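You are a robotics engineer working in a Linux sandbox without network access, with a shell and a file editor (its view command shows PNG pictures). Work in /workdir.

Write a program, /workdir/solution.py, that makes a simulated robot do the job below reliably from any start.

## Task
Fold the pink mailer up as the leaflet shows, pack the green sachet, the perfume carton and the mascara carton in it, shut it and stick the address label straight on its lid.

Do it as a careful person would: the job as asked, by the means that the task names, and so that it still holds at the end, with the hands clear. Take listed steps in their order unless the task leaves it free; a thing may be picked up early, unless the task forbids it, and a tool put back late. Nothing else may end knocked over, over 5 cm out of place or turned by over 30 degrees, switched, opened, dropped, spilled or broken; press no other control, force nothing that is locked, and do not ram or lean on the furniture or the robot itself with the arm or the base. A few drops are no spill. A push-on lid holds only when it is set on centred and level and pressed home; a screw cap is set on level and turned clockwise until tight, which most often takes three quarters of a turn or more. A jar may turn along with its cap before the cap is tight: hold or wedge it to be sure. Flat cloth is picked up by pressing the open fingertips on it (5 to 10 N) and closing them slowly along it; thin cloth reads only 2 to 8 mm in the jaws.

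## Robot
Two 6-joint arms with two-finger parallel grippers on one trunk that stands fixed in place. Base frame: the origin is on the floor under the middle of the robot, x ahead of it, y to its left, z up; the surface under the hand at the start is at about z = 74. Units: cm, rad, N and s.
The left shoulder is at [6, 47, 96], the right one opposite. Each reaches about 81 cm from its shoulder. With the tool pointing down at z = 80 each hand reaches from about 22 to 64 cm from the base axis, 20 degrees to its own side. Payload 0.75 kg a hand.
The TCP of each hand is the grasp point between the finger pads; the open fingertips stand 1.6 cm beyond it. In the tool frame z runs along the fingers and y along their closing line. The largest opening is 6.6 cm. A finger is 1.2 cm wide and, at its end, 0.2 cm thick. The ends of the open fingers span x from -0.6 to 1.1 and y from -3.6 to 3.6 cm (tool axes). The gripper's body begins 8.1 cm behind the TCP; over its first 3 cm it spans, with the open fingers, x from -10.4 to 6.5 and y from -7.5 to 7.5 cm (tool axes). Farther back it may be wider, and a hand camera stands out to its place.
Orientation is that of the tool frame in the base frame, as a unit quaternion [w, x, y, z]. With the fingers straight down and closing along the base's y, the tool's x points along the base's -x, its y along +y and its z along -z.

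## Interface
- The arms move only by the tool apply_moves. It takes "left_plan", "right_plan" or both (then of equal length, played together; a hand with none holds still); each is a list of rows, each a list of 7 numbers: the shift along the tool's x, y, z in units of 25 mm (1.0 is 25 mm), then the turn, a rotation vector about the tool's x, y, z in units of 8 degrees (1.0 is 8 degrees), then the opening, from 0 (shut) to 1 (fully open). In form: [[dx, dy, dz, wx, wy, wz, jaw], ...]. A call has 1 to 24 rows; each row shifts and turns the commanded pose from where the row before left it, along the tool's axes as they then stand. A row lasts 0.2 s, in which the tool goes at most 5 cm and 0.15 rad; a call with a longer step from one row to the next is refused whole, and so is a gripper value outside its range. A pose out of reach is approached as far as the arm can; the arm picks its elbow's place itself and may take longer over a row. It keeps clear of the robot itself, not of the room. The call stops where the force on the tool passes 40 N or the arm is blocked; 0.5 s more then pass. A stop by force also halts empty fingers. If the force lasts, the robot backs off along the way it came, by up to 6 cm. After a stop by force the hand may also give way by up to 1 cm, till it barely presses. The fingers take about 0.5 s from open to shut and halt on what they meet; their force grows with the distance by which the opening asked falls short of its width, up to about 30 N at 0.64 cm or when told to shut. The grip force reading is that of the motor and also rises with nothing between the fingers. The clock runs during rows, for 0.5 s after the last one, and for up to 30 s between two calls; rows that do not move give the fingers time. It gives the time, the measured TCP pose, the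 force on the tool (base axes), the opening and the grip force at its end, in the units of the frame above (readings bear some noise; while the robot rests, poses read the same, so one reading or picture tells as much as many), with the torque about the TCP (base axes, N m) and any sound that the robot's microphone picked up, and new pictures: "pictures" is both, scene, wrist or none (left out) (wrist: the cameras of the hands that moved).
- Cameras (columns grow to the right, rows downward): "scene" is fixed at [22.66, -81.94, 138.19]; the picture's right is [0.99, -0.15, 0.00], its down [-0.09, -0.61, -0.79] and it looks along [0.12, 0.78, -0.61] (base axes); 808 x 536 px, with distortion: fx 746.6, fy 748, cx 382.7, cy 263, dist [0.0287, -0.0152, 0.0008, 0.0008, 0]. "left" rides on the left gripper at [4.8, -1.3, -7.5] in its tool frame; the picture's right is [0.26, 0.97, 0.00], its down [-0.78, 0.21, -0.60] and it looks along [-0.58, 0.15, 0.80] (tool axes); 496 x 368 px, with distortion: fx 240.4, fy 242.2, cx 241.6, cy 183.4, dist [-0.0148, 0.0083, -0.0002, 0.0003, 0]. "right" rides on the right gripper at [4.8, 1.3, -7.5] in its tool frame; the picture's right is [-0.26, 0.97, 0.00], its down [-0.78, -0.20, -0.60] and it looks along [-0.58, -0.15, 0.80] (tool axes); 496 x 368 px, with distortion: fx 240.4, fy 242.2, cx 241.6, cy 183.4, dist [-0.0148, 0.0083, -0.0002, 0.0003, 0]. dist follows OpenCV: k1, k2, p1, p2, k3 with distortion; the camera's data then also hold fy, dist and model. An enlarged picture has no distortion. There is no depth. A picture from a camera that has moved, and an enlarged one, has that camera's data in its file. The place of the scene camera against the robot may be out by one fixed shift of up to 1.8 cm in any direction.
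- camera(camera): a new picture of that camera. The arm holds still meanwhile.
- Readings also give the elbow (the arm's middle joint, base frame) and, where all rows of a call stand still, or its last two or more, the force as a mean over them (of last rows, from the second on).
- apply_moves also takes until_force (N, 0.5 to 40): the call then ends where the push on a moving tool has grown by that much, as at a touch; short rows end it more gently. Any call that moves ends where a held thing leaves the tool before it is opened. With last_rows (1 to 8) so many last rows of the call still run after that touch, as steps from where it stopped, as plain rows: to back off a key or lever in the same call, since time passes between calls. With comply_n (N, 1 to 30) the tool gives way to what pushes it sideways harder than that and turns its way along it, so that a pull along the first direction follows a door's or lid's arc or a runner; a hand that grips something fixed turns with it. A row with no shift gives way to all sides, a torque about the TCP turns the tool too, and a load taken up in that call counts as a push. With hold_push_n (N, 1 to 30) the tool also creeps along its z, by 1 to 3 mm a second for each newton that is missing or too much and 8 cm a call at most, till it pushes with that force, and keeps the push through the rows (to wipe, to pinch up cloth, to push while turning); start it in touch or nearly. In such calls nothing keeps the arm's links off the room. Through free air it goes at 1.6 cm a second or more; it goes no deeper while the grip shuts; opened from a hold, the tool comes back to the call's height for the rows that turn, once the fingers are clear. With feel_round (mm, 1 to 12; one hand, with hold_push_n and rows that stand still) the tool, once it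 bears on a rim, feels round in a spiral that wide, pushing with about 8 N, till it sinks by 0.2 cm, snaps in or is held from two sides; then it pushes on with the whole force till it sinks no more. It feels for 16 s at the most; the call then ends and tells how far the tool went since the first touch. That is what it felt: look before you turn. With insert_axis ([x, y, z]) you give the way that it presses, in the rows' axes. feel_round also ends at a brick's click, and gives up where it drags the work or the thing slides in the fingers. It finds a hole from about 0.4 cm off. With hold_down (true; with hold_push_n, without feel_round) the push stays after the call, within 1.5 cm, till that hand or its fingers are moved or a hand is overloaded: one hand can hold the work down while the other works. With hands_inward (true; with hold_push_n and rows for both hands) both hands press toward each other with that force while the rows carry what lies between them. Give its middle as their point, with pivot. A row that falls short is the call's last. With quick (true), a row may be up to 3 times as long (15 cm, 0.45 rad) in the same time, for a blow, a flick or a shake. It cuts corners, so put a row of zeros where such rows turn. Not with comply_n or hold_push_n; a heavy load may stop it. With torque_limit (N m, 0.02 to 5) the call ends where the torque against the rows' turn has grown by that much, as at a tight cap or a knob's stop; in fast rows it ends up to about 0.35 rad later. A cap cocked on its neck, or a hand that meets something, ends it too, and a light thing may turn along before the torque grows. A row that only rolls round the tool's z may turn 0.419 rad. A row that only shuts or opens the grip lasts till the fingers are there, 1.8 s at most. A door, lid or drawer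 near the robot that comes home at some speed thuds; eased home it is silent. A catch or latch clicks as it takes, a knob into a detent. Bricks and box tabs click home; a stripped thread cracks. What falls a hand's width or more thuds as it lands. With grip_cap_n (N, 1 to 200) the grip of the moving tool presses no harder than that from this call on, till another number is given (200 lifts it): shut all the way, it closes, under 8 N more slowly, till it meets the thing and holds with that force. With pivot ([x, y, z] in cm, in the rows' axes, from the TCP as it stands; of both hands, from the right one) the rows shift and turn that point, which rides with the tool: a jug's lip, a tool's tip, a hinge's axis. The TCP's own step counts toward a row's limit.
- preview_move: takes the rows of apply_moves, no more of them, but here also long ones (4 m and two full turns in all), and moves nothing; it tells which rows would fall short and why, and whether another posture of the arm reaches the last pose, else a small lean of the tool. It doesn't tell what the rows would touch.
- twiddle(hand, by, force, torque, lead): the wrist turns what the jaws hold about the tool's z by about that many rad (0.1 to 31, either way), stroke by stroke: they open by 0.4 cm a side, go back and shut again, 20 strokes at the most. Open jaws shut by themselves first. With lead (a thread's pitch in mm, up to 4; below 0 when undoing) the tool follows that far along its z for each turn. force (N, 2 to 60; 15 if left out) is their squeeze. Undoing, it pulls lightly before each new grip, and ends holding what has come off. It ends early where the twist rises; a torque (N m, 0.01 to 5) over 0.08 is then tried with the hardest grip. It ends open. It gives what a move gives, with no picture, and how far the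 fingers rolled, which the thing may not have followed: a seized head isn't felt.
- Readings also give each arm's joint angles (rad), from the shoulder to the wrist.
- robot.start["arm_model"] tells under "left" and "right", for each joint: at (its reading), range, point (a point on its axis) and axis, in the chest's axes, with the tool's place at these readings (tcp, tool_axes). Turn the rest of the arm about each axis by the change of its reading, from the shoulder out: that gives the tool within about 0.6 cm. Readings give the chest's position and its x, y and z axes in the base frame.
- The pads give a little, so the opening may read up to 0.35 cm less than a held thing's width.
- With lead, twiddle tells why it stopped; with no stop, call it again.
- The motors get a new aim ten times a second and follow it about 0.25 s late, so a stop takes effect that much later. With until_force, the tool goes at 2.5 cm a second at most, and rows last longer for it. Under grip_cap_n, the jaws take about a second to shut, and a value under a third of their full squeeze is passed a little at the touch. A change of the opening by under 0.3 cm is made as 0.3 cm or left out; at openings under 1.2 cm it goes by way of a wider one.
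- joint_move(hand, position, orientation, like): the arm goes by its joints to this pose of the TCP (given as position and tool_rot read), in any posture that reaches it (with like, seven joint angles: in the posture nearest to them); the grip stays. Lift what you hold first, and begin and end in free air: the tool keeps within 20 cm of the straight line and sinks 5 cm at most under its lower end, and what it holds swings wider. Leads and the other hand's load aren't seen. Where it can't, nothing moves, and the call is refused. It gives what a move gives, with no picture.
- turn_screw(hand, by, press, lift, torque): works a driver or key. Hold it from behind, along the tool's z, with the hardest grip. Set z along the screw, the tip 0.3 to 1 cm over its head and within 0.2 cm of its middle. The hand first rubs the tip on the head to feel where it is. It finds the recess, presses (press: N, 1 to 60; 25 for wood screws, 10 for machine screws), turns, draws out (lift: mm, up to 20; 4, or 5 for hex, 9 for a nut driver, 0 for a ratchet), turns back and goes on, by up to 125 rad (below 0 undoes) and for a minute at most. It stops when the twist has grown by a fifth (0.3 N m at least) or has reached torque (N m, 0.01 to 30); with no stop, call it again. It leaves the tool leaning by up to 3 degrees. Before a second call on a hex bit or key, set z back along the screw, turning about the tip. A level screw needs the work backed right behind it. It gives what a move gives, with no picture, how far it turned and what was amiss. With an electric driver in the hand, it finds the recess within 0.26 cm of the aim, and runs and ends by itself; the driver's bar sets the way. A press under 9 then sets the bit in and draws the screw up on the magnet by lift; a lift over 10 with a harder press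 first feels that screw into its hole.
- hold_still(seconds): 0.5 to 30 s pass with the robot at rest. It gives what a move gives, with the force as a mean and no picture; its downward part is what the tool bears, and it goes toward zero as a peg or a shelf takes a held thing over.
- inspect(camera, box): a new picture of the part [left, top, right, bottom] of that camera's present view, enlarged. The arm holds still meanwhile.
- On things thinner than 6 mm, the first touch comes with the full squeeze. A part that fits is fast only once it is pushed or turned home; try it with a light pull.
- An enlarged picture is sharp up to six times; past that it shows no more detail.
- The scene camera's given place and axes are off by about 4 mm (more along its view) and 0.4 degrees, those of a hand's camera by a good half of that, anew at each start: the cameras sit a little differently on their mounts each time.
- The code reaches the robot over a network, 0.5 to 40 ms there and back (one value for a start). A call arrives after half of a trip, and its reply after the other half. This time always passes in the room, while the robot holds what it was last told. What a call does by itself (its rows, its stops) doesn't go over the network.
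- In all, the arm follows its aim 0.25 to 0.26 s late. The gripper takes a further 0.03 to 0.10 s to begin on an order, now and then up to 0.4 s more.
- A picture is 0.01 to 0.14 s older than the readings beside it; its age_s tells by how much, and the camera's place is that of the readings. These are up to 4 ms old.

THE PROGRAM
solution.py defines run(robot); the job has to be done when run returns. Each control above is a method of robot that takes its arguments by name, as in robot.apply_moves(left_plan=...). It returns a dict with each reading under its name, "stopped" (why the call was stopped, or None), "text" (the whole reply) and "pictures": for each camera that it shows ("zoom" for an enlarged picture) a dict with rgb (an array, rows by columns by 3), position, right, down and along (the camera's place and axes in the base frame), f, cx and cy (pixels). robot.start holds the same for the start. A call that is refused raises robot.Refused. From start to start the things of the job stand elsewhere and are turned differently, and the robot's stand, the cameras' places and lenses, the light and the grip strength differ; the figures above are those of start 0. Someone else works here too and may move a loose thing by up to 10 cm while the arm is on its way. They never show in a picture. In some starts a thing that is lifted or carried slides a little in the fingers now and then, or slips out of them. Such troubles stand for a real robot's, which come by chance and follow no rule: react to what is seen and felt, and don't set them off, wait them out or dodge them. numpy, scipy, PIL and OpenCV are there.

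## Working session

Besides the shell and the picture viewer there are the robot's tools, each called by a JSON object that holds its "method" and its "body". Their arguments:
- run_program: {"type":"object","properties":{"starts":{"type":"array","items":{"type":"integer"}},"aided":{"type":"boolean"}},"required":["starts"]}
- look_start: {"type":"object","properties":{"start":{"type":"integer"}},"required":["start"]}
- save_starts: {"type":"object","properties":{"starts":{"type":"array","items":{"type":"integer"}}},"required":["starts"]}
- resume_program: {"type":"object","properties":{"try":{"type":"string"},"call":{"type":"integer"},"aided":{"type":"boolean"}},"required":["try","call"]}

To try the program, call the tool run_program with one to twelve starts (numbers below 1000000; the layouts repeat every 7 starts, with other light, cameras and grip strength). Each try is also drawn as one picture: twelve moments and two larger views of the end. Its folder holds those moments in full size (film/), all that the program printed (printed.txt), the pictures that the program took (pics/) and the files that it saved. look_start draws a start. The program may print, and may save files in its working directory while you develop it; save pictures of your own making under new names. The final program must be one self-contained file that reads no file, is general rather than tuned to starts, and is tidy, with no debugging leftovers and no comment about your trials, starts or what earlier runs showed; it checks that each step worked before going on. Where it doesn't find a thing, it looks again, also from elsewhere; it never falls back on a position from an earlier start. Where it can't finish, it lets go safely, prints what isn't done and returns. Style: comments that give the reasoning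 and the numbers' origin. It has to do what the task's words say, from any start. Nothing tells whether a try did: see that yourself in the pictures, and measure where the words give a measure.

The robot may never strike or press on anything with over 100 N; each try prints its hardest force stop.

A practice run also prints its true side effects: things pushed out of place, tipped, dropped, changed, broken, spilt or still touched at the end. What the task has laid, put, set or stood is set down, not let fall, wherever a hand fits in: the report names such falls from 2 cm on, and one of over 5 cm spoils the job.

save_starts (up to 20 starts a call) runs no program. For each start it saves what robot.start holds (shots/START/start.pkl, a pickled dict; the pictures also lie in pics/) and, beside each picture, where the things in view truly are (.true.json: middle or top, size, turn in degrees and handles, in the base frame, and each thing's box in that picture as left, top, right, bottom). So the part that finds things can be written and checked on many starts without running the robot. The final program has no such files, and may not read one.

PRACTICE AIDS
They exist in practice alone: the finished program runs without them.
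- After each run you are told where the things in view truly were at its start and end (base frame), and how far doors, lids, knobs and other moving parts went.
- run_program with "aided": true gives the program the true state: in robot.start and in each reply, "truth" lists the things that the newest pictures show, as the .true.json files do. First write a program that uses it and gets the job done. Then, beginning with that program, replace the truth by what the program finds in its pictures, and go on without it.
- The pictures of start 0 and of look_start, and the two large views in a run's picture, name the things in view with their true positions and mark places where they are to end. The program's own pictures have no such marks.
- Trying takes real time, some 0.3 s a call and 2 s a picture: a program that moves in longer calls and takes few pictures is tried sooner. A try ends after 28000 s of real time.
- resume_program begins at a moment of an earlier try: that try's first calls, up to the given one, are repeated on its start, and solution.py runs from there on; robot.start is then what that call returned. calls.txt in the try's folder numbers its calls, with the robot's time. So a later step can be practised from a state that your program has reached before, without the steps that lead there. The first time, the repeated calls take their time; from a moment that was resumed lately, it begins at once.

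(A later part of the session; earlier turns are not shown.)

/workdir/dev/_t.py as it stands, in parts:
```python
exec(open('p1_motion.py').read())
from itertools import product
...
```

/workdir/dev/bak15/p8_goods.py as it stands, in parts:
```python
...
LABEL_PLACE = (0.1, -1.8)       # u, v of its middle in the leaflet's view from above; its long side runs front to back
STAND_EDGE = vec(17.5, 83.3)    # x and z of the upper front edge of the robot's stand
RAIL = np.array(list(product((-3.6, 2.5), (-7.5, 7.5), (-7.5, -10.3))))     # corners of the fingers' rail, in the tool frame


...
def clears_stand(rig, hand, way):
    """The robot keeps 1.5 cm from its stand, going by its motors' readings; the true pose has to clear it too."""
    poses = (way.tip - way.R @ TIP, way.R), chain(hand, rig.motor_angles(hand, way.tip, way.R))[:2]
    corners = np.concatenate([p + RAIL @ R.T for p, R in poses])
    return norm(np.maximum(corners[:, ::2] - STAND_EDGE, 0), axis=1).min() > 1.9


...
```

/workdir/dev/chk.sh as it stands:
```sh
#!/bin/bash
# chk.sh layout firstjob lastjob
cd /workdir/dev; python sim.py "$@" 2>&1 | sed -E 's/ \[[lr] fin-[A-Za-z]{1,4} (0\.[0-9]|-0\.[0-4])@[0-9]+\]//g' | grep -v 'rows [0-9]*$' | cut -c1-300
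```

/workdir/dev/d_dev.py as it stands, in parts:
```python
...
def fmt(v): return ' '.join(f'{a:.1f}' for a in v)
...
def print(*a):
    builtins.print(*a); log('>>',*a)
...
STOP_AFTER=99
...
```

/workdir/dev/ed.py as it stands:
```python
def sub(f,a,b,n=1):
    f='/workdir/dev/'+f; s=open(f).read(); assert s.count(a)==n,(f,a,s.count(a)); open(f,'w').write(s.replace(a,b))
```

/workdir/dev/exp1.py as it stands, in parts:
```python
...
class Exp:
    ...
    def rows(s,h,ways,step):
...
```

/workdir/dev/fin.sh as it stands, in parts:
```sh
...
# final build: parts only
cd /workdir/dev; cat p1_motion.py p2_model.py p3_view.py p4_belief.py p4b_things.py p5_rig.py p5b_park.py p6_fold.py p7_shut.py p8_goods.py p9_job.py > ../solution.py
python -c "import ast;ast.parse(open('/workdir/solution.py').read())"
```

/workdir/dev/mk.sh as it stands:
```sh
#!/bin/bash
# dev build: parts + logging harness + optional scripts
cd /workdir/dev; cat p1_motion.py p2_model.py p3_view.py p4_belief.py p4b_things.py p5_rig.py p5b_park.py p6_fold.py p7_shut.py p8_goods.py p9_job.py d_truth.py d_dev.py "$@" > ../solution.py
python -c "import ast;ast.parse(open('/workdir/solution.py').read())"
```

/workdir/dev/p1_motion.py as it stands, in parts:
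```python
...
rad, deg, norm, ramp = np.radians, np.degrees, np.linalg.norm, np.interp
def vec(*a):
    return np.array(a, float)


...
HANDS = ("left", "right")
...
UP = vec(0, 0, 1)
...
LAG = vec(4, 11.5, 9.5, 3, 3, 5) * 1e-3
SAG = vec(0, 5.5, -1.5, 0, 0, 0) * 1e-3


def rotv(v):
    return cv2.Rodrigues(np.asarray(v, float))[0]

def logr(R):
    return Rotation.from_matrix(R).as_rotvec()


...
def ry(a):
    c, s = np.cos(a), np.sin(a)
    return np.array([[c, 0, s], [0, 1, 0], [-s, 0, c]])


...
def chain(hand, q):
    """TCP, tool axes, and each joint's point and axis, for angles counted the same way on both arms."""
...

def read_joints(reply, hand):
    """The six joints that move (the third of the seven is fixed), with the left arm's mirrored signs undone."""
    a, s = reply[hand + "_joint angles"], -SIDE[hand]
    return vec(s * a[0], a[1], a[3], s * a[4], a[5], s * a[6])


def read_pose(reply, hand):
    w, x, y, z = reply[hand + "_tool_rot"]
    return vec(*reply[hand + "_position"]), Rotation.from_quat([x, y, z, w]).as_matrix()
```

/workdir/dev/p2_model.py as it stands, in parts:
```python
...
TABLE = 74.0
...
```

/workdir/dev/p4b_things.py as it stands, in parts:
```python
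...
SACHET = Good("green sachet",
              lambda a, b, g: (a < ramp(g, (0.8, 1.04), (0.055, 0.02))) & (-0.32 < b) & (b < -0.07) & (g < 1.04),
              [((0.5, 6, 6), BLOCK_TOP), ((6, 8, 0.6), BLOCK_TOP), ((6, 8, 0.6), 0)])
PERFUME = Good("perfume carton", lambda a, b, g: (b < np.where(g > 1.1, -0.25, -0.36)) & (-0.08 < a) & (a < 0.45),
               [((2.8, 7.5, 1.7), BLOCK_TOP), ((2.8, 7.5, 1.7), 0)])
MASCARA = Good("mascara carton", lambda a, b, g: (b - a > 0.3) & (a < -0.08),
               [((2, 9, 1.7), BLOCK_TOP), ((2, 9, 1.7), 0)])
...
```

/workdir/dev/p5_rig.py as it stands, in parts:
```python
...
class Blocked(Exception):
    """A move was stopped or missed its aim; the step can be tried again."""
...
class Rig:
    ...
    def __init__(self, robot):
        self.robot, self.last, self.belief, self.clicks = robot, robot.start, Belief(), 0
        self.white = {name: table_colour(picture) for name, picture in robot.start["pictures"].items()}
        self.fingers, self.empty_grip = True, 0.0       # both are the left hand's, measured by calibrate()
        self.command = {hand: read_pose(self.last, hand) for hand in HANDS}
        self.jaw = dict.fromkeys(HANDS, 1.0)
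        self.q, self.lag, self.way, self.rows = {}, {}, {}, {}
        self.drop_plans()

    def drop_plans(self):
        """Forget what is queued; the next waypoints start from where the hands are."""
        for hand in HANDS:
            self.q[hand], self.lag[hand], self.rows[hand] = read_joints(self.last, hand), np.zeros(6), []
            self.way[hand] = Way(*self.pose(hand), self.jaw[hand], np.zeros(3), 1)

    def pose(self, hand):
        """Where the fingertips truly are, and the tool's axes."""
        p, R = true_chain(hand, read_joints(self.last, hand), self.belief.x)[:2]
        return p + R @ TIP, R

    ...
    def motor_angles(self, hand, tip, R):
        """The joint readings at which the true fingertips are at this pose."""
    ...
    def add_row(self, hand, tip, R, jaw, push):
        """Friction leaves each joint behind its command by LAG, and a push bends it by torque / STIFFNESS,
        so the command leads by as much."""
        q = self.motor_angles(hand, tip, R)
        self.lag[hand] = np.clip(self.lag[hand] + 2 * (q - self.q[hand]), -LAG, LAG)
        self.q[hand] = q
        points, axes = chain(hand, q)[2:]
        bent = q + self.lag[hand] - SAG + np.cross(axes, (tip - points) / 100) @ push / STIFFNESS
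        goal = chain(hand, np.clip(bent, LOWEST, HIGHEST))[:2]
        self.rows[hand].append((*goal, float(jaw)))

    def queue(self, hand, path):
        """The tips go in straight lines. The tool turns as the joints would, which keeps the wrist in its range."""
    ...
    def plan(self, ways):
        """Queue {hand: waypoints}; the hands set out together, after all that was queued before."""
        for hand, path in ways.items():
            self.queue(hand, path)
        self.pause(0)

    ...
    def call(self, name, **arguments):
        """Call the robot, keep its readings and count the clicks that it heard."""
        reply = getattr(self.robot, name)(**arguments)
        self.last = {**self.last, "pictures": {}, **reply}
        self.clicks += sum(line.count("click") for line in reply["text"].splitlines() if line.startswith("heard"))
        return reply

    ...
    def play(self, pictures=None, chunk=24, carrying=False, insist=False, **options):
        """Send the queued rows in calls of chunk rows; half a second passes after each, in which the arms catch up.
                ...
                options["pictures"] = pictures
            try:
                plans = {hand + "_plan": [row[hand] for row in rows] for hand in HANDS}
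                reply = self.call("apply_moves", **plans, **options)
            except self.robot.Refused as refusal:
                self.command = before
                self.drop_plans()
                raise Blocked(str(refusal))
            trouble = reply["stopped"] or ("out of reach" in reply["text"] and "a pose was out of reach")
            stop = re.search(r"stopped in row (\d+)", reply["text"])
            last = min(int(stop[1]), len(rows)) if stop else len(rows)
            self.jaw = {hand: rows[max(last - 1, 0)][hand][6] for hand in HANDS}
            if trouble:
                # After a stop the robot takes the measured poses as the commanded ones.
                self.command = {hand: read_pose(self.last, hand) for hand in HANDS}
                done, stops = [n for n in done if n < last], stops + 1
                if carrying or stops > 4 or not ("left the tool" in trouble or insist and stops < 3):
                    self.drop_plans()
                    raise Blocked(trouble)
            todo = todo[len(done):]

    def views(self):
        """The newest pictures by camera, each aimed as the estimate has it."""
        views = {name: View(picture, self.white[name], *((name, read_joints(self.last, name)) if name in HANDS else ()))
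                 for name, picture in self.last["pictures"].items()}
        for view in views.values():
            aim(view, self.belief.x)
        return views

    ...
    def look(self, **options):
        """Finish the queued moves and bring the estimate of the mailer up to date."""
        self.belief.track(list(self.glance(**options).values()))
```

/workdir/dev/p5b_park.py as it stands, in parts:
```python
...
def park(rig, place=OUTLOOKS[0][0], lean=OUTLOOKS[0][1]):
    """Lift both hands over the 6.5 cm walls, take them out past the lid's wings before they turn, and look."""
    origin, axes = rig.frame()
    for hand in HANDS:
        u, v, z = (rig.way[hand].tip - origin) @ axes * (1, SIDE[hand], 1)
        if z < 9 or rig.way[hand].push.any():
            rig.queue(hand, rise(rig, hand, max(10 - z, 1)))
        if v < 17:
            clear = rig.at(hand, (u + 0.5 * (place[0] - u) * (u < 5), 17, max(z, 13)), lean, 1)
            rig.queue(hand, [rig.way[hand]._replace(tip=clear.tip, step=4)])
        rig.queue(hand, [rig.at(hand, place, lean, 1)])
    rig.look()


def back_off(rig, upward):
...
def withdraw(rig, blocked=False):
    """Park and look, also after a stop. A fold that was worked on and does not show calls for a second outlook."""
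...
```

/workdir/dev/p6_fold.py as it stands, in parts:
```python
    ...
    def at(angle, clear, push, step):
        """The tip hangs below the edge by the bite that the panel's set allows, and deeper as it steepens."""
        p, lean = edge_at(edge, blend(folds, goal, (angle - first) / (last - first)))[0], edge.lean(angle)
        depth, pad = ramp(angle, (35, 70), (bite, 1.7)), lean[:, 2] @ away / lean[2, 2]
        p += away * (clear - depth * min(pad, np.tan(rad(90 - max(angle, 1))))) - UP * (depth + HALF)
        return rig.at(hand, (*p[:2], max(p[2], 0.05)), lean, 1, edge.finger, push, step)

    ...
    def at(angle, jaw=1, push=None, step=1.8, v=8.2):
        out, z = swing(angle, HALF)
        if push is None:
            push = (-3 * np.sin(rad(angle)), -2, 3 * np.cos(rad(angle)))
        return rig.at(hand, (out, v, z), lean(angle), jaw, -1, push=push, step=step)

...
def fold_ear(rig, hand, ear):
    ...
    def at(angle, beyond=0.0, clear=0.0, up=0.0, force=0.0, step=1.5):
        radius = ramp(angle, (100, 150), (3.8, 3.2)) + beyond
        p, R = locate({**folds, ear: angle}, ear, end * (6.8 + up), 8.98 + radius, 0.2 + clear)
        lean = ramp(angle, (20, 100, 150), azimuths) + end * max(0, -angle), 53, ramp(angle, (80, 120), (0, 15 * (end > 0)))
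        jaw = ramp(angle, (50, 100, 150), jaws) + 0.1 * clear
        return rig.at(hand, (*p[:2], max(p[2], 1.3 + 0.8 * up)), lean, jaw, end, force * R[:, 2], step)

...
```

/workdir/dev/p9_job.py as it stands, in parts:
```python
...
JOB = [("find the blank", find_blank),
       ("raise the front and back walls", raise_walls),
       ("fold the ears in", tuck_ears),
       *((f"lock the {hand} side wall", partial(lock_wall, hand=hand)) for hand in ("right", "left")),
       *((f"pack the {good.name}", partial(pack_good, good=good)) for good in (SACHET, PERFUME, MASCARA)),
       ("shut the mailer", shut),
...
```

```bash
cd /workdir/dev; python - <<'EOF'
from ed import sub
sub('p6_fold.py','''        lean = ramp(angle, (20, 100, 150), azimuths) + end * max(0, -angle), 53, ramp(angle, (80, 120), (0, 15 * (end > 0)))
''','''        follow = (end > 0) * max(0, -angle)     # in line with an ear that is bent back; in front the stand forbids that
        lean = ramp(angle, (20, 100, 150), azimuths) + follow, 53, ramp(angle, (80, 120), (0, 15 * (end > 0)))
''')
sub('p8_goods.py','''STAND_EDGE = vec(17.5, 83.3)    # x and z of the upper front edge of the robot's stand
RAIL = np.array(list(product((-3.6, 2.5), (-7.5, 7.5), (-7.5, -10.3))))     # corners of the fingers' rail, in the tool frame
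''','')
sub('p8_goods.py','''    corners = np.concatenate([p + RAIL @ R.T for p, R in poses])
    return norm(np.maximum(corners[:, ::2] - STAND_EDGE, 0), axis=1).min() > 1.9
''','''    return min(stand_gap(*pose) for pose in poses) > 1.9
''')
sub('p1_motion.py','''SAG = vec(0, 5.5, -1.5, 0, 0, 0) * 1e-3
''','''SAG = vec(0, 5.5, -1.5, 0, 0, 0) * 1e-3

STAND_EDGE = vec(17.5, 83.3)    # x and z of the upper front edge of the robot's stand
RAIL = np.array(list(product((-3.6, 2.5), (-7.5, 7.5), (-7.5, -10.3))))     # corners of the fingers' rail, in the tool frame
''')
sub('p1_motion.py','''def read_joints(reply, hand):''','''def stand_gap(p, R):
    """How far the fingers' rail is from the robot's stand, with the tool at this pose."""
    return norm(np.maximum((p + RAIL @ R.T)[:, ::2] - STAND_EDGE, 0), axis=1).min()


def read_joints(reply, hand):''')
sub('p5_rig.py','''        q = self.motor_angles(hand, tip, R)
        self.lag[hand]''','''        for give in range(0, 16, 2):        # the robot will not come nearer to its stand, so the tool leans away from it
            q = self.motor_angles(hand, tip, ry(rad(give)) @ R)
            if stand_gap(*chain(hand, q)[:2]) > 0.3:
                break
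        self.lag[hand]''')
sub('p5_rig.py','''        self.jaw = dict.fromkeys(HANDS, 1.0)
''','''        self.adrift = set()     # the hands whose commanded pose is known only roughly
        self.jaw = dict.fromkeys(HANDS, 1.0)
''')
sub('p5_rig.py','''            trouble = reply["stopped"] or ("out of reach" in reply["text"] and "a pose was out of reach")
''','''            short = {hand for hand in HANDS if f"{hand} hand out of reach" in reply["text"]}
            trouble = reply["stopped"] or (short and "a pose was out of reach")
''')
sub('p5_rig.py','''                # After a stop the robot takes the measured poses as the commanded ones.
                self.command = {hand: read_pose(self.last, hand) for hand in HANDS}
''','''                # After a stop the robot takes the measured poses as the commanded ones. A command that was out
                # of reach is cut short, to somewhere near the measured pose.
                self.command.update({hand: read_pose(self.last, hand) for hand in (HANDS if reply["stopped"] else short)})
                self.adrift = set() if reply["stopped"] else self.adrift | short
''')
sub('p5_rig.py','''    def views(self):
''','''    def anchor(self):
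        """Rows are relative, so a doubt about a commanded pose would last. In free air a joint move sets it anew."""
        if self.adrift:
            self.play()
        while self.adrift:
            hand = self.adrift.pop()
            p, R = self.command[hand]
            with suppress(self.robot.Refused):
                self.call("joint_move", hand=hand, position=p.tolist(), like=self.last[hand + "_joint angles"],
                          orientation=np.roll(Rotation.from_matrix(R).as_quat(), 1).tolist())

    def views(self):
''')
sub('p5b_park.py','''        rig.queue(hand, [rig.at(hand, place, lean, 1)])
    rig.look()
''','''        rig.queue(hand, [rig.at(hand, place, lean, 1)])
    rig.anchor()
    rig.look()
''')
EOF
sed -n 70,120p d_dev.py; cat _stop.py; grep -n "out of reach" ../runs/06[35]_start*/log.txt | cut -c1-260 | head -5
```

```text
        else: log('   LOOK',fmt(x[:3]*vec(1,1,57.3)),angles(x),'| unseen',[SHORT[NAMES[p]] for p in s.belief.worked])
_withdraw=withdraw
def withdraw(rig,blocked=False):
    _withdraw(rig,blocked); rig.mark(f'job{rig.job}')
STOP_AFTER=99
def run(robot):
    import traceback
    rig=Dev(robot)
    for number,(name,step) in enumerate(JOB):
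        if number<rig.job: continue
        if number>STOP_AFTER: return
        rig.job=number
        try: step(rig)
        except (Unfinished,Blocked) as trouble:
            print('gave up on',trouble,'at',rig.n); return
        except Exception:
            print(traceback.format_exc()); return
        rig.job=number+1; rig.mark('done '+name); print('done:',name,rig.n,round(rig.last['clock']))
STOP_AFTER=2
../runs/063_start4/log.txt:200:  !! ["right hand out of reach, approached as far as the arm can: row 14 (row 14: the arm would meet the robot's body; short by 0.4 cm and 0.017 rad)"]
../runs/063_start4/log.txt:202:>> trouble with the right side wall: a pose was out of reach
../runs/063_start4/log.txt:204:  !! ["right hand out of reach, approached as far as the arm can: row 7 (row 7: the arm would meet the robot's body; short by 0.5 cm and 0.105 rad)"]
../runs/063_start4/log.txt:206:>> stopped while withdrawing: a pose was out of reach
../runs/063_start4/log.txt:208:  !! ["right hand out of reach, approached as far as the arm can: row 4 (row 4: the arm would meet the robot's body; short by 0.3 cm and 0.017 rad)"]
```

```bash
cd /workdir/dev; cat > _adrift.py <<'EOF'
def _gap(rig,tag):
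    print(tag,{h:(fmt(10*(read_pose(rig.last,h)[0]-rig.command[h][0])),fmt(deg(logr(rig.command[h][1].T@read_pose(rig.last,h)[1])))) for h in HANDS},rig.adrift)
def _test(rig):
    global stand_gap
    F=(TABLE*UP,np.eye(3)); real=stand_gap
    for guard in (1,0):
        _gap(rig,'before')
        if not guard: stand_gap=lambda p,R:9
        try:
            rig.plan({'right':[rig.at('right',(33,17,9),(68,53,0),.8,frame=F),rig.at('right',(27,17,4),(68,53,0),.8,frame=F,step=1.5),rig.at('right',(33,17,9),(68,53,0),.8,frame=F)]}); rig.play()
            print('guard',guard,'went through'); withdraw(rig)
        except Blocked as e:
            print('guard',guard,e,rig.adrift); stand_gap=real; withdraw(rig,blocked=True)
        stand_gap=real
    _gap(rig,'after')
if int(os.getcwd().split('start')[-1])==214: JOB.insert(1,('test',_test)); STOP_AFTER=1
else: STOP_AFTER=2
EOF
./chk.sh 2 2 2 | tail -8; ./mk.sh _adrift.py
```

```text
== 0 find the blank t 12
== 1 raise the front and back walls t 157
fold_ear:329<fold_ears rows 12 [l rail-Lw 0.3@11] [l brkt-Lw 0.3@11]
fold_ear:333<fold_ears rows 6 [l rail-Lw 0.6@0] [l brkt-Lw 0.7@0] [l fin-Lbe -0.6@0]
fold_ear:333<fold_ears rows 6 [l fin-Lfe -0.5@0]
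fold_ear:333<fold_ears rows 6 [r fin-Rbe -0.5@0]
fold_ear:333<fold_ears rows 6 [r fin-Rfe -0.5@0]
== 2 fold the ears in t 249
```

{"method": "run_program", "body": {"starts": [207,214]}}

```text
start 207: the program ran to its end; ended at 275 s after 91 calls; force stops 0; side effects: none; picture: runs/074_start207/film.png
truly, at the start (base frame, cm): pink mailer middle [35.2, 2.4, 74.1], turned -67.0 degrees; green sachet middle [48.5, -32.4, 78.4], turned -75.0 degrees; pink mailer inside top [35.6, 2.5, 74.3], turned -67.0 degrees; perfume carton middle [41.2, -34.3, 77.2], turned -73.0 degrees; mascara carton middle [33.9, -36.2, 77.2], turned -67.0 degrees; address label middle [34.3, 39.5, 81.5], turned -99.0 degrees; sample block middle [40.7, -34.5, 75.2], turned -75.0 degrees; pink mailer back wall middle [43.3, 5.9, 74.1], turned to -0.0 degrees (shut 90.0, open 0.0); pink mailer left outer wall middle [30.3, 13.8, 74.1], turned to -0.0 degrees (shut 90.0, open 0.0); pink mailer front wall middle [27.2, -1.1, 74.1], turned to 0.0 degrees (shut 90.0, open 0.0); pink mailer left back ear middle [38.6, 16.4, 74.1], turned to 0.0 degrees (shut 90.0, open 0.0); pink mailer left front ear middle [22.7, 9.5, 74.1], turned to -0.0 degrees (shut 90.0, open 0.0); pink mailer left wall top middle [28.9, 17.0, 74.1], turned to 0.0 degrees (shut 90.0, open 0.0); pink mailer right outer wall middle [40.2, -9.1, 74.1], turned to -0.0 degrees (shut 90.0, open 0.0); pink mailer right back ear middle [47.8, -4.7, 74.1], turned to 0.0 degrees (shut 90.0, open 0.0); pink mailer left inner wall middle [27.5, 20.2, 74.1], turned to 0.0 degrees (shut 90.0, open 0.0)
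truly, at the end (base frame, cm): pink mailer middle [38.8, 0.0, 74.1], turned -94.0 degrees; green sachet middle [48.5, -32.4, 78.4], turned -75.0 degrees; pink mailer inside top [39.2, 0.0, 74.3], turned -94.0 degrees; perfume carton middle [41.2, -34.3, 77.2], turned -73.0 degrees; mascara carton middle [33.9, -36.2, 77.2], turned -67.0 degrees; address label middle [34.3, 39.5, 81.5], turned -99.0 degrees; pink mailer left lid wing middle [45.3, 10.1, 86.0], turned to 15.1 degrees (shut 90.0, open 0.0); pink mailer right lid wing middle [44.4, -10.9, 86.0], turned to 1.5 degrees (shut 90.0, open 0.0); pink mailer left inner wall middle [40.2, 19.4, 74.2], turned to -0.1 degrees (shut 90.0, open 0.0); pink mailer right inner wall middle [37.5, -19.3, 74.2], turned to 0.1 degrees (shut 90.0, open 0.0); pink mailer left wall top middle [39.9, 16.0, 74.2], turned to 0.4 degrees (shut 90.0, open 0.0); pink mailer right wall top middle [37.8, -15.9, 74.2], turned to 0.4 degrees (shut 90.0, open 0.0); pink mailer left front ear middle [36.1, 9.2, 77.3], turned to 90.3 degrees (shut 90.0, open 0.0); pink mailer right front ear middle [34.9, -8.6, 77.3], turned to 92.5 degrees (shut 90.0, open 0.0); pink mailer left back ear middle [42.8, 8.8, 77.3], turned to 89.2 degrees (shut 90.0, open 0.0); pink mailer left outer wall middle [39.7, 12.5, 74.2], turned to 0.0 degrees (shut 90.0, open 0.0)
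truly, parts that move: pink mailer back wall turns from 90 (shut) to 0 (open) degrees: -0 at the start, -0.1 to 127.8 on the way, 92.4 at the end; pink mailer left outer wall turns from 90 (shut) to 0 (open) degrees: -0 at the start, -0 to 4.4 on the way, 0 at the end; pink mailer front wall turns from 90 (shut) to 0 (open) degrees: 0 at the start, 0 to 146.6 on the way, 86.1 at the end; pink mailer left back ear turns from 90 (shut) to 0 (open) degrees: 0 at the start, -26.2 to 155.3 on the way, 89.2 at the end; pink mailer left front ear turns from 90 (shut) to 0 (open) degrees: -0 at the start, -27.9 to 156.6 on the way, 90.3 at the end; pink mailer left wall top turns from 90 (shut) to 0 (open) degrees: 0 at the start, 0 to 1 on the way, 0.4 at the end; pink mailer right outer wall turns from 90 (shut) to 0 (open) degrees: -0 at the start, -0.1 to 0.3 on the way, 0 at the end; pink mailer right back ear turns from 90 (shut) to 0 (open) degrees: 0 at the start, -10.3 to 154.9 on the way, 88.9 at the end
done: find the blank 6 17
done: raise the front and back walls 52 172
done: fold the ears in 91 275

start 214: the program ran to its end; ended at 38 s after 13 calls; force stops 0; side effects: none; picture: runs/074_start214/film.png
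truly, at the start (base frame, cm): pink mailer middle [35.2, 2.4, 74.1], turned -67.0 degrees; green sachet middle [48.5, -32.4, 78.4], turned -75.0 degrees; pink mailer inside top [35.6, 2.5, 74.3], turned -67.0 degrees; perfume carton middle [41.2, -34.3, 77.2], turned -73.0 degrees; mascara carton middle [33.9, -36.2, 77.2], turned -67.0 degrees; address label middle [34.3, 39.5, 81.5], turned -99.0 degrees; pink mailer right inner wall middle [42.9, -15.5, 74.1], turned to 0.0 degrees (shut 90.0, open 0.0); sample block middle [40.7, -34.5, 75.2], turned -75.0 degrees; pink mailer right wall top middle [41.6, -12.3, 74.1], turned to 0.0 degrees (shut 90.0, open 0.0); pink mailer right front ear middle [31.9, -11.6, 74.1], turned to -0.0 degrees (shut 90.0, open 0.0); pink mailer right outer wall middle [40.2, -9.1, 74.1], turned to -0.0 degrees (shut 90.0, open 0.0); pink mailer left front ear middle [22.7, 9.5, 74.1], turned to -0.0 degrees (shut 90.0, open 0.0); pink mailer front wall middle [27.2, -1.1, 74.1], turned to 0.0 degrees (shut 90.0, open 0.0); pink mailer left outer wall middle [30.3, 13.8, 74.1], turned to -0.0 degrees (shut 90.0, open 0.0); pink mailer left wall top middle [28.9, 17.0, 74.1], turned to 0.0 degrees (shut 90.0, open 0.0); pink mailer right back ear middle [47.8, -4.7, 74.1], turned to 0.0 degrees (shut 90.0, open 0.0)
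truly, at the end (base frame, cm): pink mailer middle [35.2, 2.4, 74.1], turned -67.0 degrees; green sachet middle [48.5, -32.4, 78.4], turned -75.0 degrees; pink mailer inside top [35.6, 2.5, 74.3], turned -67.0 degrees; perfume carton middle [41.2, -34.3, 77.2], turned -73.0 degrees; mascara carton middle [33.9, -36.2, 77.2], turned -67.0 degrees; address label middle [34.3, 39.5, 81.5], turned -99.0 degrees; pink mailer right inner wall middle [42.9, -15.5, 74.1], turned to 0.0 degrees (shut 90.0, open 0.0); pink mailer left inner wall middle [27.5, 20.2, 74.1], turned to 0.0 degrees (shut 90.0, open 0.0); pink mailer right wall top middle [41.6, -12.3, 74.1], turned to 0.0 degrees (shut 90.0, open 0.0); pink mailer left wall top middle [28.9, 17.0, 74.1], turned to 0.0 degrees (shut 90.0, open 0.0); pink mailer right outer wall middle [40.2, -9.1, 74.1], turned to -0.0 degrees (shut 90.0, open 0.0); pink mailer left outer wall middle [30.3, 13.8, 74.1], turned to -0.0 degrees (shut 90.0, open 0.0); pink mailer right front ear middle [31.9, -11.6, 74.1], turned to -0.0 degrees (shut 90.0, open 0.0); pink mailer left front ear middle [22.7, 9.5, 74.1], turned to -0.0 degrees (shut 90.0, open 0.0); sample block middle [40.7, -34.5, 75.2], turned -75.0 degrees; pink mailer right back ear middle [47.8, -4.7, 74.1], turned to 0.0 degrees (shut 90.0, open 0.0)
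truly, parts that move: pink mailer right inner wall turns from 90 (shut) to 0 (open) degrees: 0 at the start, 0 to 0 on the way, 0 at the end; pink mailer right wall top turns from 90 (shut) to 0 (open) degrees: 0 at the start, 0 to 0 on the way, 0 at the end; pink mailer right front ear turns from 90 (shut) to 0 (open) degrees: -0 at the start, -0 to -0 on the way, -0 at the end; pink mailer right outer wall turns from 90 (shut) to 0 (open) degrees: -0 at the start, -0 to -0 on the way, -0 at the end; pink mailer left front ear turns from 90 (shut) to 0 (open) degrees: -0 at the start, -0 to -0 on the way, -0 at the end; pink mailer front wall turns from 90 (shut) to 0 (open) degrees: 0 at the start, 0 to 0 on the way, 0 at the end; pink mailer left outer wall turns from 90 (shut) to 0 (open) degrees: -0 at the start, -0 to -0 on the way, -0 at the end; pink mailer left wall top turns from 90 (shut) to 0 (open) degrees: 0 at the start, 0 to 0 on the way, 0 at the end
done: find the blank 6 17
before {'left': ('1.4 0.1 -1.7', '0.1 -0.2 -0.0'), 'right': ('-3.0 -2.2 -9.3', '-1.4 0.3 0.1')} set()
guard 1 went through
before {'left': ('1.3 -0.3 -1.1', '-0.1 -0.7 0.0'), 'right': ('-0.1 -1.8 -9.3', '-1.6 0.0 0.1')} set()
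guard 0 a pose was out of reach {'right'}
after {'left': ('0.0 -1.4 4.9', '-0.1 -0.8 -0.3'), 'right': ('-3.5 0.1 -6.1', '-0.9 0.0 -0.2')} set()
done: test 13 38
```

```bash
cd /workdir/runs; grep -hE "trouble|again|stopped while|gave up" 06[5789]_*/printed.txt 071_*/printed.txt | cut -c1-110 | sed -E 's/row [0-9]+/row N/' | sort | uniq -c | sort -rn; cd ../dev; sed -n 1,119p p8_goods.py
```

```text
     11 prying the front panel again: stopped in row N (right hand): the force on the tool passed its limit at 40 N (t
      8 trouble with the left side wall: the mailer would not be moved
      5 trouble locking the left side wall: the tabs did not click
      4 trouble with the green sachet: could not get the fingers round the green sachet
      4 trouble with the back wall: stopped in row N (left hand): the force on the tool passed its limit at 40 N (the
      3 stopped while withdrawing: a pose was out of reach
      2 trouble with the right ears: a pose was out of reach
      2 trouble with the left side wall: stopped in row N (right hand): the force on the tool passed its limit at 41 
      2 trouble with the left side wall: stopped in row N (right hand): the force on the tool passed its limit at 40 
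      2 trouble with sticking the label: the fingers missed the label
      2 trouble with sticking the label: the address label is not to be seen
      2 stopped while withdrawing: the left hand cannot reach [62.5  2.1 91. ]
      1 trouble with the right ears: stopped in row N (left hand): the force on the tool passed its limit at 40 N (the
      1 trouble with the left side wall: the left hand cannot reach [53.5  1.3 85. ]
      1 trouble with the left side wall: stopped in row N (right hand): the force on the tool passed its limit at 55 
      1 trouble with the left side wall: stopped in row N (right hand): the force on the tool passed its limit at 40 N
      1 trouble with the back wall: the wing panel would not lift
      1 trouble with sticking the label: the label stayed on the feeder
      1 trouble with sticking the label: stopped in row N (left hand): the force on the tool passed its limit at 40 N 
      1 trouble with sticking the label: a pose was out of reach
      1 trouble with creasing the front wall: stopped in row N (right hand): the force on the tool passed its limit at
      1 trouble locking the right side wall: the tabs did not click
      1 stopped while withdrawing: the left hand cannot reach [ 53.8  14.9 108.2]
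      1 stopped while withdrawing: the left hand cannot reach [ 53.7  15.1 113.2]
      1 stopped while withdrawing: stopped in row N (left hand): the force on the tool passed its limit at 51 N (the 
      1 stopped while withdrawing: stopped in row N (left hand): the force on the tool passed its limit at 40 N (the 
      1 prying the inner panel again: stopped in row N (left hand): the force on the tool passed its limit at 40 N (th
      1 gave up: the right ears
      1 gave up on the left side wall at 250
      1 gave up on the left side wall at 244
      1 gave up on the left ears at 99
      1 gave up on the left ears at 101
      1 gave up on the hands could not be taken clear at 248
      1 gave up on the hands could not be taken clear at 204
      1 gave up on sticking the label at 290
      1 gave up on sticking the label at 258
      1 gave up on packing the green sachet at 227


# ---------------------------------------------------------------- Packing

SACHET_HEIGHT, SACHET_BITE = 8.0, 1.5   # it stands in a slot of the block, and is taken by its upper rim
CARTON_TILT = 13    # degrees: keeps the hand's body away from the open lid
GOODS_GRIP = 14     # N: firm for a few grams, and gentle on a thin carton
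# For a good that is laid flat: v, the azimuth of the hand, and the thickness of what lies under it. The floor
# is too small for all three side by side, so the mascara goes on the sachet, turned to fit between the walls.
BERTHS = {SACHET.name: (-2, 0, 0), PERFUME.name: (3.1, 0, 0), MASCARA.name: (-3, 30, 0.6)}


def search(rig, hand, find, what):
    """Look down on the table on this hand's side from several places, until find(views) gives something."""
    for x, y, z in ((38.5, 36, 26), (46, 42, 24), (31, 42, 24), (38, 26, 26), (40, 52, 24)):
        rig.plan({hand: [rig.at(hand, (x, y, z), (90, -12, 0), 1, frame=(TABLE * UP, np.eye(3)))]})
        found = find(rig.glance())
        if found is not None:
            return found
    raise Blocked(f"the {what} is not to be seen")


def stands_up(size):
    return size[2] > 2


def bite_of(size):
    """How far below a good's top the fingertips go; they stay 0.45 cm above what it lies on."""
    return SACHET_BITE if stands_up(size) else max(size[2] - 0.45, 0.4)


def pick_up(rig, good):
    """Pinch a good across its width from above and lift it; gives its shape.

    Someone may move it meanwhile, so it is seen again from every height, last with the fingers beside it."""
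    def find(views):
        return locate_good([views["right"], views["scene"]], good)

    def at(up, gap, step):
        lean = (90, 0, 0) if stands_up(sight.size) else (-90, CARTON_TILT, 180)
        jaw = min(gap / (2 * HALF_OPEN), 1)
        return rig.at("right", (0, 0, up), lean, jaw, step=step, frame=(sight.top, rz(sight.yaw)))

    sight, stage = search(rig, "right", find, good.name), 0
    for _ in range(10):
        goal = (at(8, 6.6, 4), at(1.2, 6.6, 2), at(-bite_of(sight.size), sight.size[0] + 3, 0.8))[stage]
        rig.plan({"right": [goal]})
        before, sight = sight, find(rig.glance())
        if sight is None and stage == 0:
            raise Blocked(f"lost sight of the {good.name}")
        sight = sight or before     # close up, the fingers may hide it
        # The jaws leave 1.5 cm on either side; half of that may be used up.
        still = norm(sight.top - before.top) < 0.7 and abs(np.sin(sight.yaw - before.yaw)) < 0.2
        arrived = rig.pose("right")[0][2] < goal.tip[2] + 0.6
        if stage == 2 and still and arrived:
            break
        if stage == 2:
            rig.plan({"right": rise(rig, "right", 3)})
        stage = 2 if stage == 1 and still else 1
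    else:
        raise Blocked(f"could not get the fingers round the {good.name}")
    rig.plan({"right": [goal._replace(jaw=0)]})
    rig.pause(5)
    rig.play(grip_cap_n=GOODS_GRIP)
    # The pads give by up to 0.35 cm, and the sachet's sealed rim is 0.3 cm thick.
    if not max(sight.size[0] - 0.6, 0.1) < rig.width("right") < sight.size[0] + 0.5:
        raise Blocked(f"the {good.name} is not squarely in the fingers")
    rig.plan({"right": [goal._replace(tip=vec(*goal.tip[:2], z), jaw=0, step=step)
                        for z, step in ((goal.tip[2] + 2.5, 1), (TABLE + 15, 2.5))]})
    rig.play(carrying=True)
    return sight.size


def lay_sachet(rig):
    """The hand cannot lie down in the box. So it stands the sachet's foot by the left wall, leaning, and the lower
    finger lets its top down to 2 cm above the floor while the other opens out of the way."""
    foot = vec(-0.7, -6.6, 2 * HALF)

    def at(angle, tilt, width, up=0.0, back=0.0, step=1.0):
        """The lower finger bears the sachet's upper end, which has sunk by this angle."""
        lean = tool(88, tilt, 270)
        end = foot + rx(-rad(angle)) @ vec(0, 0.3, SACHET_HEIGHT) + vec(0, back, up + 0.3 * np.sin(rad(angle)))
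        tip = end + ramp(angle, (40, 75), (SACHET_BITE, 1.2)) * lean[:, 2]
        return rig.at("right", tip, lean, width / (2 * HALF_OPEN), -1, step=step)

    def held(tilt, *place):
        return at(tilt, tilt, 0.6, *place)._replace(jaw=0)

    rig.plan({"right": [held(10, 8.5, 19, 3.5)]})
    rig.look(carrying=True)
    rig.plan({"right": [held(10, 8.5, 8, 3.5), held(20, 8.5, 2.5, 3), held(33, 2, 0.5, 2), held(33)]})
    rig.pause(1)
    rig.play(carrying=True)
    rig.plan({"right": [at(36, 33, 2.4)]})
    rig.pause(2)
    rig.plan({"right": [at(50, 28, 4), at(62, 22, 5), at(70, 17, 5.5), at(76, 15, 5.5), at(76, 15, 5.5, -0.2, 1.9, 0.4)]})
    rig.pause(2)
    rig.play(grip_cap_n=200)
    rig.plan({"right": [at(76, 10, 4.5, 2, 1.2), at(76, 10, 4.5, 10, 1.2, 2.5)]})


def lay_flat(rig, size, v, azimuth, under):
    """Look at the box once more from beside it, set the good down with a light push, and open just enough."""
    def at(up, gap=0.0, down=0.0, step=1.0, out=0.0):
        place = 0.4 - 0.1 * out, v + out, 2 * HALF + under + size[2] - bite_of(size) + up
        jaw = min(gap / (2 * HALF_OPEN), 1)
        return rig.at("right", place, (azimuth, CARTON_TILT, 180), jaw, push=(0, 0, -down), step=step)

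    rig.plan({"right": [at(10, step=3.5, out=15)]})
    rig.look(carrying=True)
    rig.plan({"right": [at(8.5, step=3.5), at(1.5, step=2), at(0, down=2, step=0.6)]})
    rig.pause(1)
    rig.play(carrying=True)
    rig.plan({"right": [at(0, size[0] + 0.9)]})
    rig.pause(2)
    rig.plan({"right": [at(2, size[0] + 0.9), at(11, size[0] + 0.9, step=3)]})
    rig.play(grip_cap_n=200)
```

```bash
cd /workdir/dev; cat p4b_things.py; cat > _drop.py <<'EOF'
START=int(os.getcwd().split('start')[-1]); DROPPED=set(); _pack=pack
def pack(rig,good):
    idx=[SACHET,PERFUME,MASCARA].index(good); phase=(START+idx)%4
    if good.name in DROPPED or phase==3: return _pack(rig,good)
    play=rig.play; count=[0]
    def p(*a,**k):
        if k.get('carrying'):
            if count[0]==phase:
                keep={0:len(rig.rows['right'])-1,1:int(len(rig.rows['right'])*.7),2:max(3,len(rig.rows['right'])//2)}[phase]
                for h in HANDS: rig.rows[h]=rig.rows[h][:keep]
                rig.rows['right']+=[(*rig.rows['right'][-1][:2],.7)]*4
                play(); DROPPED.add(good.name); rig.drop_plans()
                raise Blocked(f'TEST DROP phase {phase}')
            count[0]+=1
        play(*a,**k)
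    rig.play=p
    try: return _pack(rig,good)
    finally: del rig.play
_pg=pack_good
def _soft(rig,good):
    try: _pg(rig,good)
    except Unfinished as e: print('FAILED',e)
JOB[5:8]=[(f"pack the {g.name}",partial(_soft,good=g)) for g in (SACHET,PERFUME,MASCARA)]
STOP_AFTER=8
EOF
./mk.sh _drop.py
```

```text
# ---------------------------------------------------------------- Finding the goods and the label

# Measured sizes: the heights of the sample block, the label feeder and the shut mailer above the table;
# the label, and how far it stands out over the feeder's edge.
BLOCK_TOP, FEEDER_TOP, LID_TOP = 2.4, 7.5, 6.5
LABEL_LENGTH, LABEL_WIDTH, LABEL_OVERHANG = 8.5, 6.0, 2.8

# tint tells a good's colour from a = log(R / G), b = log(B / G) and the brightness g, all relative to the table.
# The limits lie between the colours of the goods and the wooden block's a, b = 0.11, -0.16; glare pales the
# yellow carton toward the sachet's green, but also makes it brighter than the sachet ever is.
# shapes lists how a good may be met: (width between the jaws, length, height) and the level that it rises from.
Good = namedtuple("Good", "name tint shapes")
SACHET = Good("green sachet",
              lambda a, b, g: (a < ramp(g, (0.8, 1.04), (0.055, 0.02))) & (-0.32 < b) & (b < -0.07) & (g < 1.04),
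              [((0.5, 6, 6), BLOCK_TOP), ((6, 8, 0.6), BLOCK_TOP), ((6, 8, 0.6), 0)])
PERFUME = Good("perfume carton", lambda a, b, g: (b < np.where(g > 1.1, -0.25, -0.36)) & (-0.08 < a) & (a < 0.45),
               [((2.8, 7.5, 1.7), BLOCK_TOP), ((2.8, 7.5, 1.7), 0)])
MASCARA = Good("mascara carton", lambda a, b, g: (b - a > 0.3) & (a < -0.08),
               [((2, 9, 1.7), BLOCK_TOP), ((2, 9, 1.7), 0)])
Sight = namedtuple("Sight", "top yaw size")        # middle of the upper face, direction of the width, shape


def patches(mask):
    """The outlines of a mask's patches of over 40 pixels, the largest first."""
    outlines = cv2.findContours(mask.astype(np.uint8), cv2.RETR_EXTERNAL, cv2.CHAIN_APPROX_SIMPLE)[0]
    return sorted((o for o in outlines if cv2.contourArea(o) > 40), key=cv2.contourArea, reverse=True)


def good_evidence(view, good):
    """1 on the good's colour and -1 on wood and card. Grey counts a little against the good, unless it lies
    within a coloured patch's hull: there it is glare or print. The robot may hide anything, and counts 0."""
    tone = cv2.GaussianBlur(view.tone, (0, 0), 0.7)
    log = np.log(tone + 0.04)
    a, b = log[..., 0] - log[..., 1], log[..., 2] - log[..., 1]
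    lit = view.tone.max(2) > 0.38
    own = good.tint(a, b, np.where(view.rgb[..., 0] > 248, 1.2, tone[..., 1])) & lit
    hulls = np.zeros(own.shape, np.uint8)
    for outline in patches(own):
        cv2.fillConvexPoly(hulls, cv2.convexHull(outline), 1)
    ground = (np.hypot(a - 0.11, b + 0.16) < 0.08) | view.pink
    return (np.select([own, ground, hulls > 0], [1, -1, 0.6], -0.3) * lit).astype(np.float32)


def within_outline(view, image, corners):
    """The sum of an image over the silhouette of a convex body, and the number of pixels in that."""
    pixel, depth = view.project(corners)
    low, high = (np.clip(end, 0, image.shape[::-1]).astype(int) for end in (pixel.min(0), pixel.max(0) + 2))
    if depth.min() < 1 or (high <= low).any():
        return 0.0, 0
    mask = np.zeros((high - low)[::-1], np.uint8)
    cv2.fillConvexPoly(mask, cv2.convexHull(np.round((pixel - low) * 16).astype(np.int32)), 1, shift=4)
    return (image[low[1]:high[1], low[0]:high[0]] * mask).sum(), mask.sum()


def locate_good(views, good):
    """Where a good lies, or None. The first view proposes places, and all views judge the silhouettes."""
    maps = [good_evidence(view, good) for view in views]
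    best, sight = 0, None
    for outline, (size, level) in product(patches(maps[0] > 0)[:5], good.shapes):
        box = np.array(list(product((-0.5, 0.5), (-0.5, 0.5), (0, 1)))) * size

        def sums(pose, grown=1.0):
            corners = box * (grown, grown, 1) @ rz(pose[2]).T + (*pose[:2], TABLE + level)
            return np.array([within_outline(view, image, corners) for view, image in zip(views, maps)])

        def merit(pose):
            return sums(pose)[:, 0].sum()

        x, y, _ = views[0].on_level(cv2.minAreaRect(outline)[0], TABLE + level + 0.7 * size[2])[0]
        if not (19 < x < 66 and -60 < y < 25):      # the part of the table that the right hand reaches
            continue
        turns = [climb(merit, vec(x, y, yaw), (0.8,)) for yaw in rad(np.arange(-80, 90, 20))]
        score, pose = climb(merit, max(turns, key=lambda turn: turn[0])[1], (2, 1, 0.5, 0.25, 0.1))
        agreement, area = sums(pose)[0]
        around, ring = sums(pose, 1.6)[0] - (agreement, area)
        if (around < -0.45 * ring) == (level > 0):      # wood all round tells the level better than the size does
            score *= 1.3
        if score > best and agreement > 0.2 * area > 0:
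            yaw = (pose[2] + np.pi / 2) % np.pi - np.pi / 2
            best, sight = score, Sight(vec(*pose[:2], TABLE + level + size[2]), yaw, size)
    return sight


def rectangle(near, far, half_width):
    return vec((near, -half_width, 0), (far, -half_width, 0), (far, half_width, 0), (near, half_width, 0))


def fit_label(views, maps, level, border, start=None):
    """Share of a perfect match, and x, y, yaw of the label, from maps that are 1 on it and -1 on what it lies on.

    border is a rectangle of that ground round the label's middle."""
    label = rectangle(-LABEL_LENGTH / 2, LABEL_LENGTH / 2, LABEL_WIDTH / 2)
    if start is None:
        start = best_match(views, maps, level, [(border, -1), (label, 0.5)])[1]
    grid = np.array(list(product(np.arange(-7.1, 7.2, 0.2), np.arange(-5.1, 5.2, 0.2), [0])))
    on_label, on_border = (((grid >= shape.min(0)) & (grid <= shape.max(0))).all(1) for shape in (label, border))
    on_border &= ~on_label
    weight = np.where(on_label, 1.0, -1.0)[on_label | on_border]
    grid = grid[on_label | on_border]

    def seen(pose):
        points = grid @ rz(pose[2]).T + (*pose[:2], TABLE + level)
        pixels = [view.project(points)[0][None] for view in views]
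        values = [(view.sample(p, image) * view.inside(p))[0] for view, image, p in zip(views, maps, pixels)]
        return weight * np.mean(values, axis=0)

    pose = climb(lambda pose: seen(pose).sum(), start, (1, 0.5, 0.25, 0.1))[1]
    return min(seen(pose)[weight > 0].mean(), seen(pose)[weight < 0].mean()), pose


def locate_label(view, fingers):
    """The label's x, y, yaw, or None. It is a pale patch with the dark feeder on three sides; yaw points away
    from its free end. The fingers are as dark as the feeder, so their pixels are left out."""
    bright = cv2.morphologyEx(view.tone.mean(2), cv2.MORPH_CLOSE, np.ones((5, 5), np.uint8))      # wipes out the print
    image = (np.clip((bright - 0.6) / 0.15, -1, 1) * ~fingers).astype(np.float32)
    border = rectangle(LABEL_OVERHANG + 0.4 - LABEL_LENGTH / 2, LABEL_LENGTH / 2 + 2, LABEL_WIDTH / 2 + 1.6)
    share, pose = fit_label([view], [image], FEEDER_TOP, border)
    return pose if share > 0.55 else None
```

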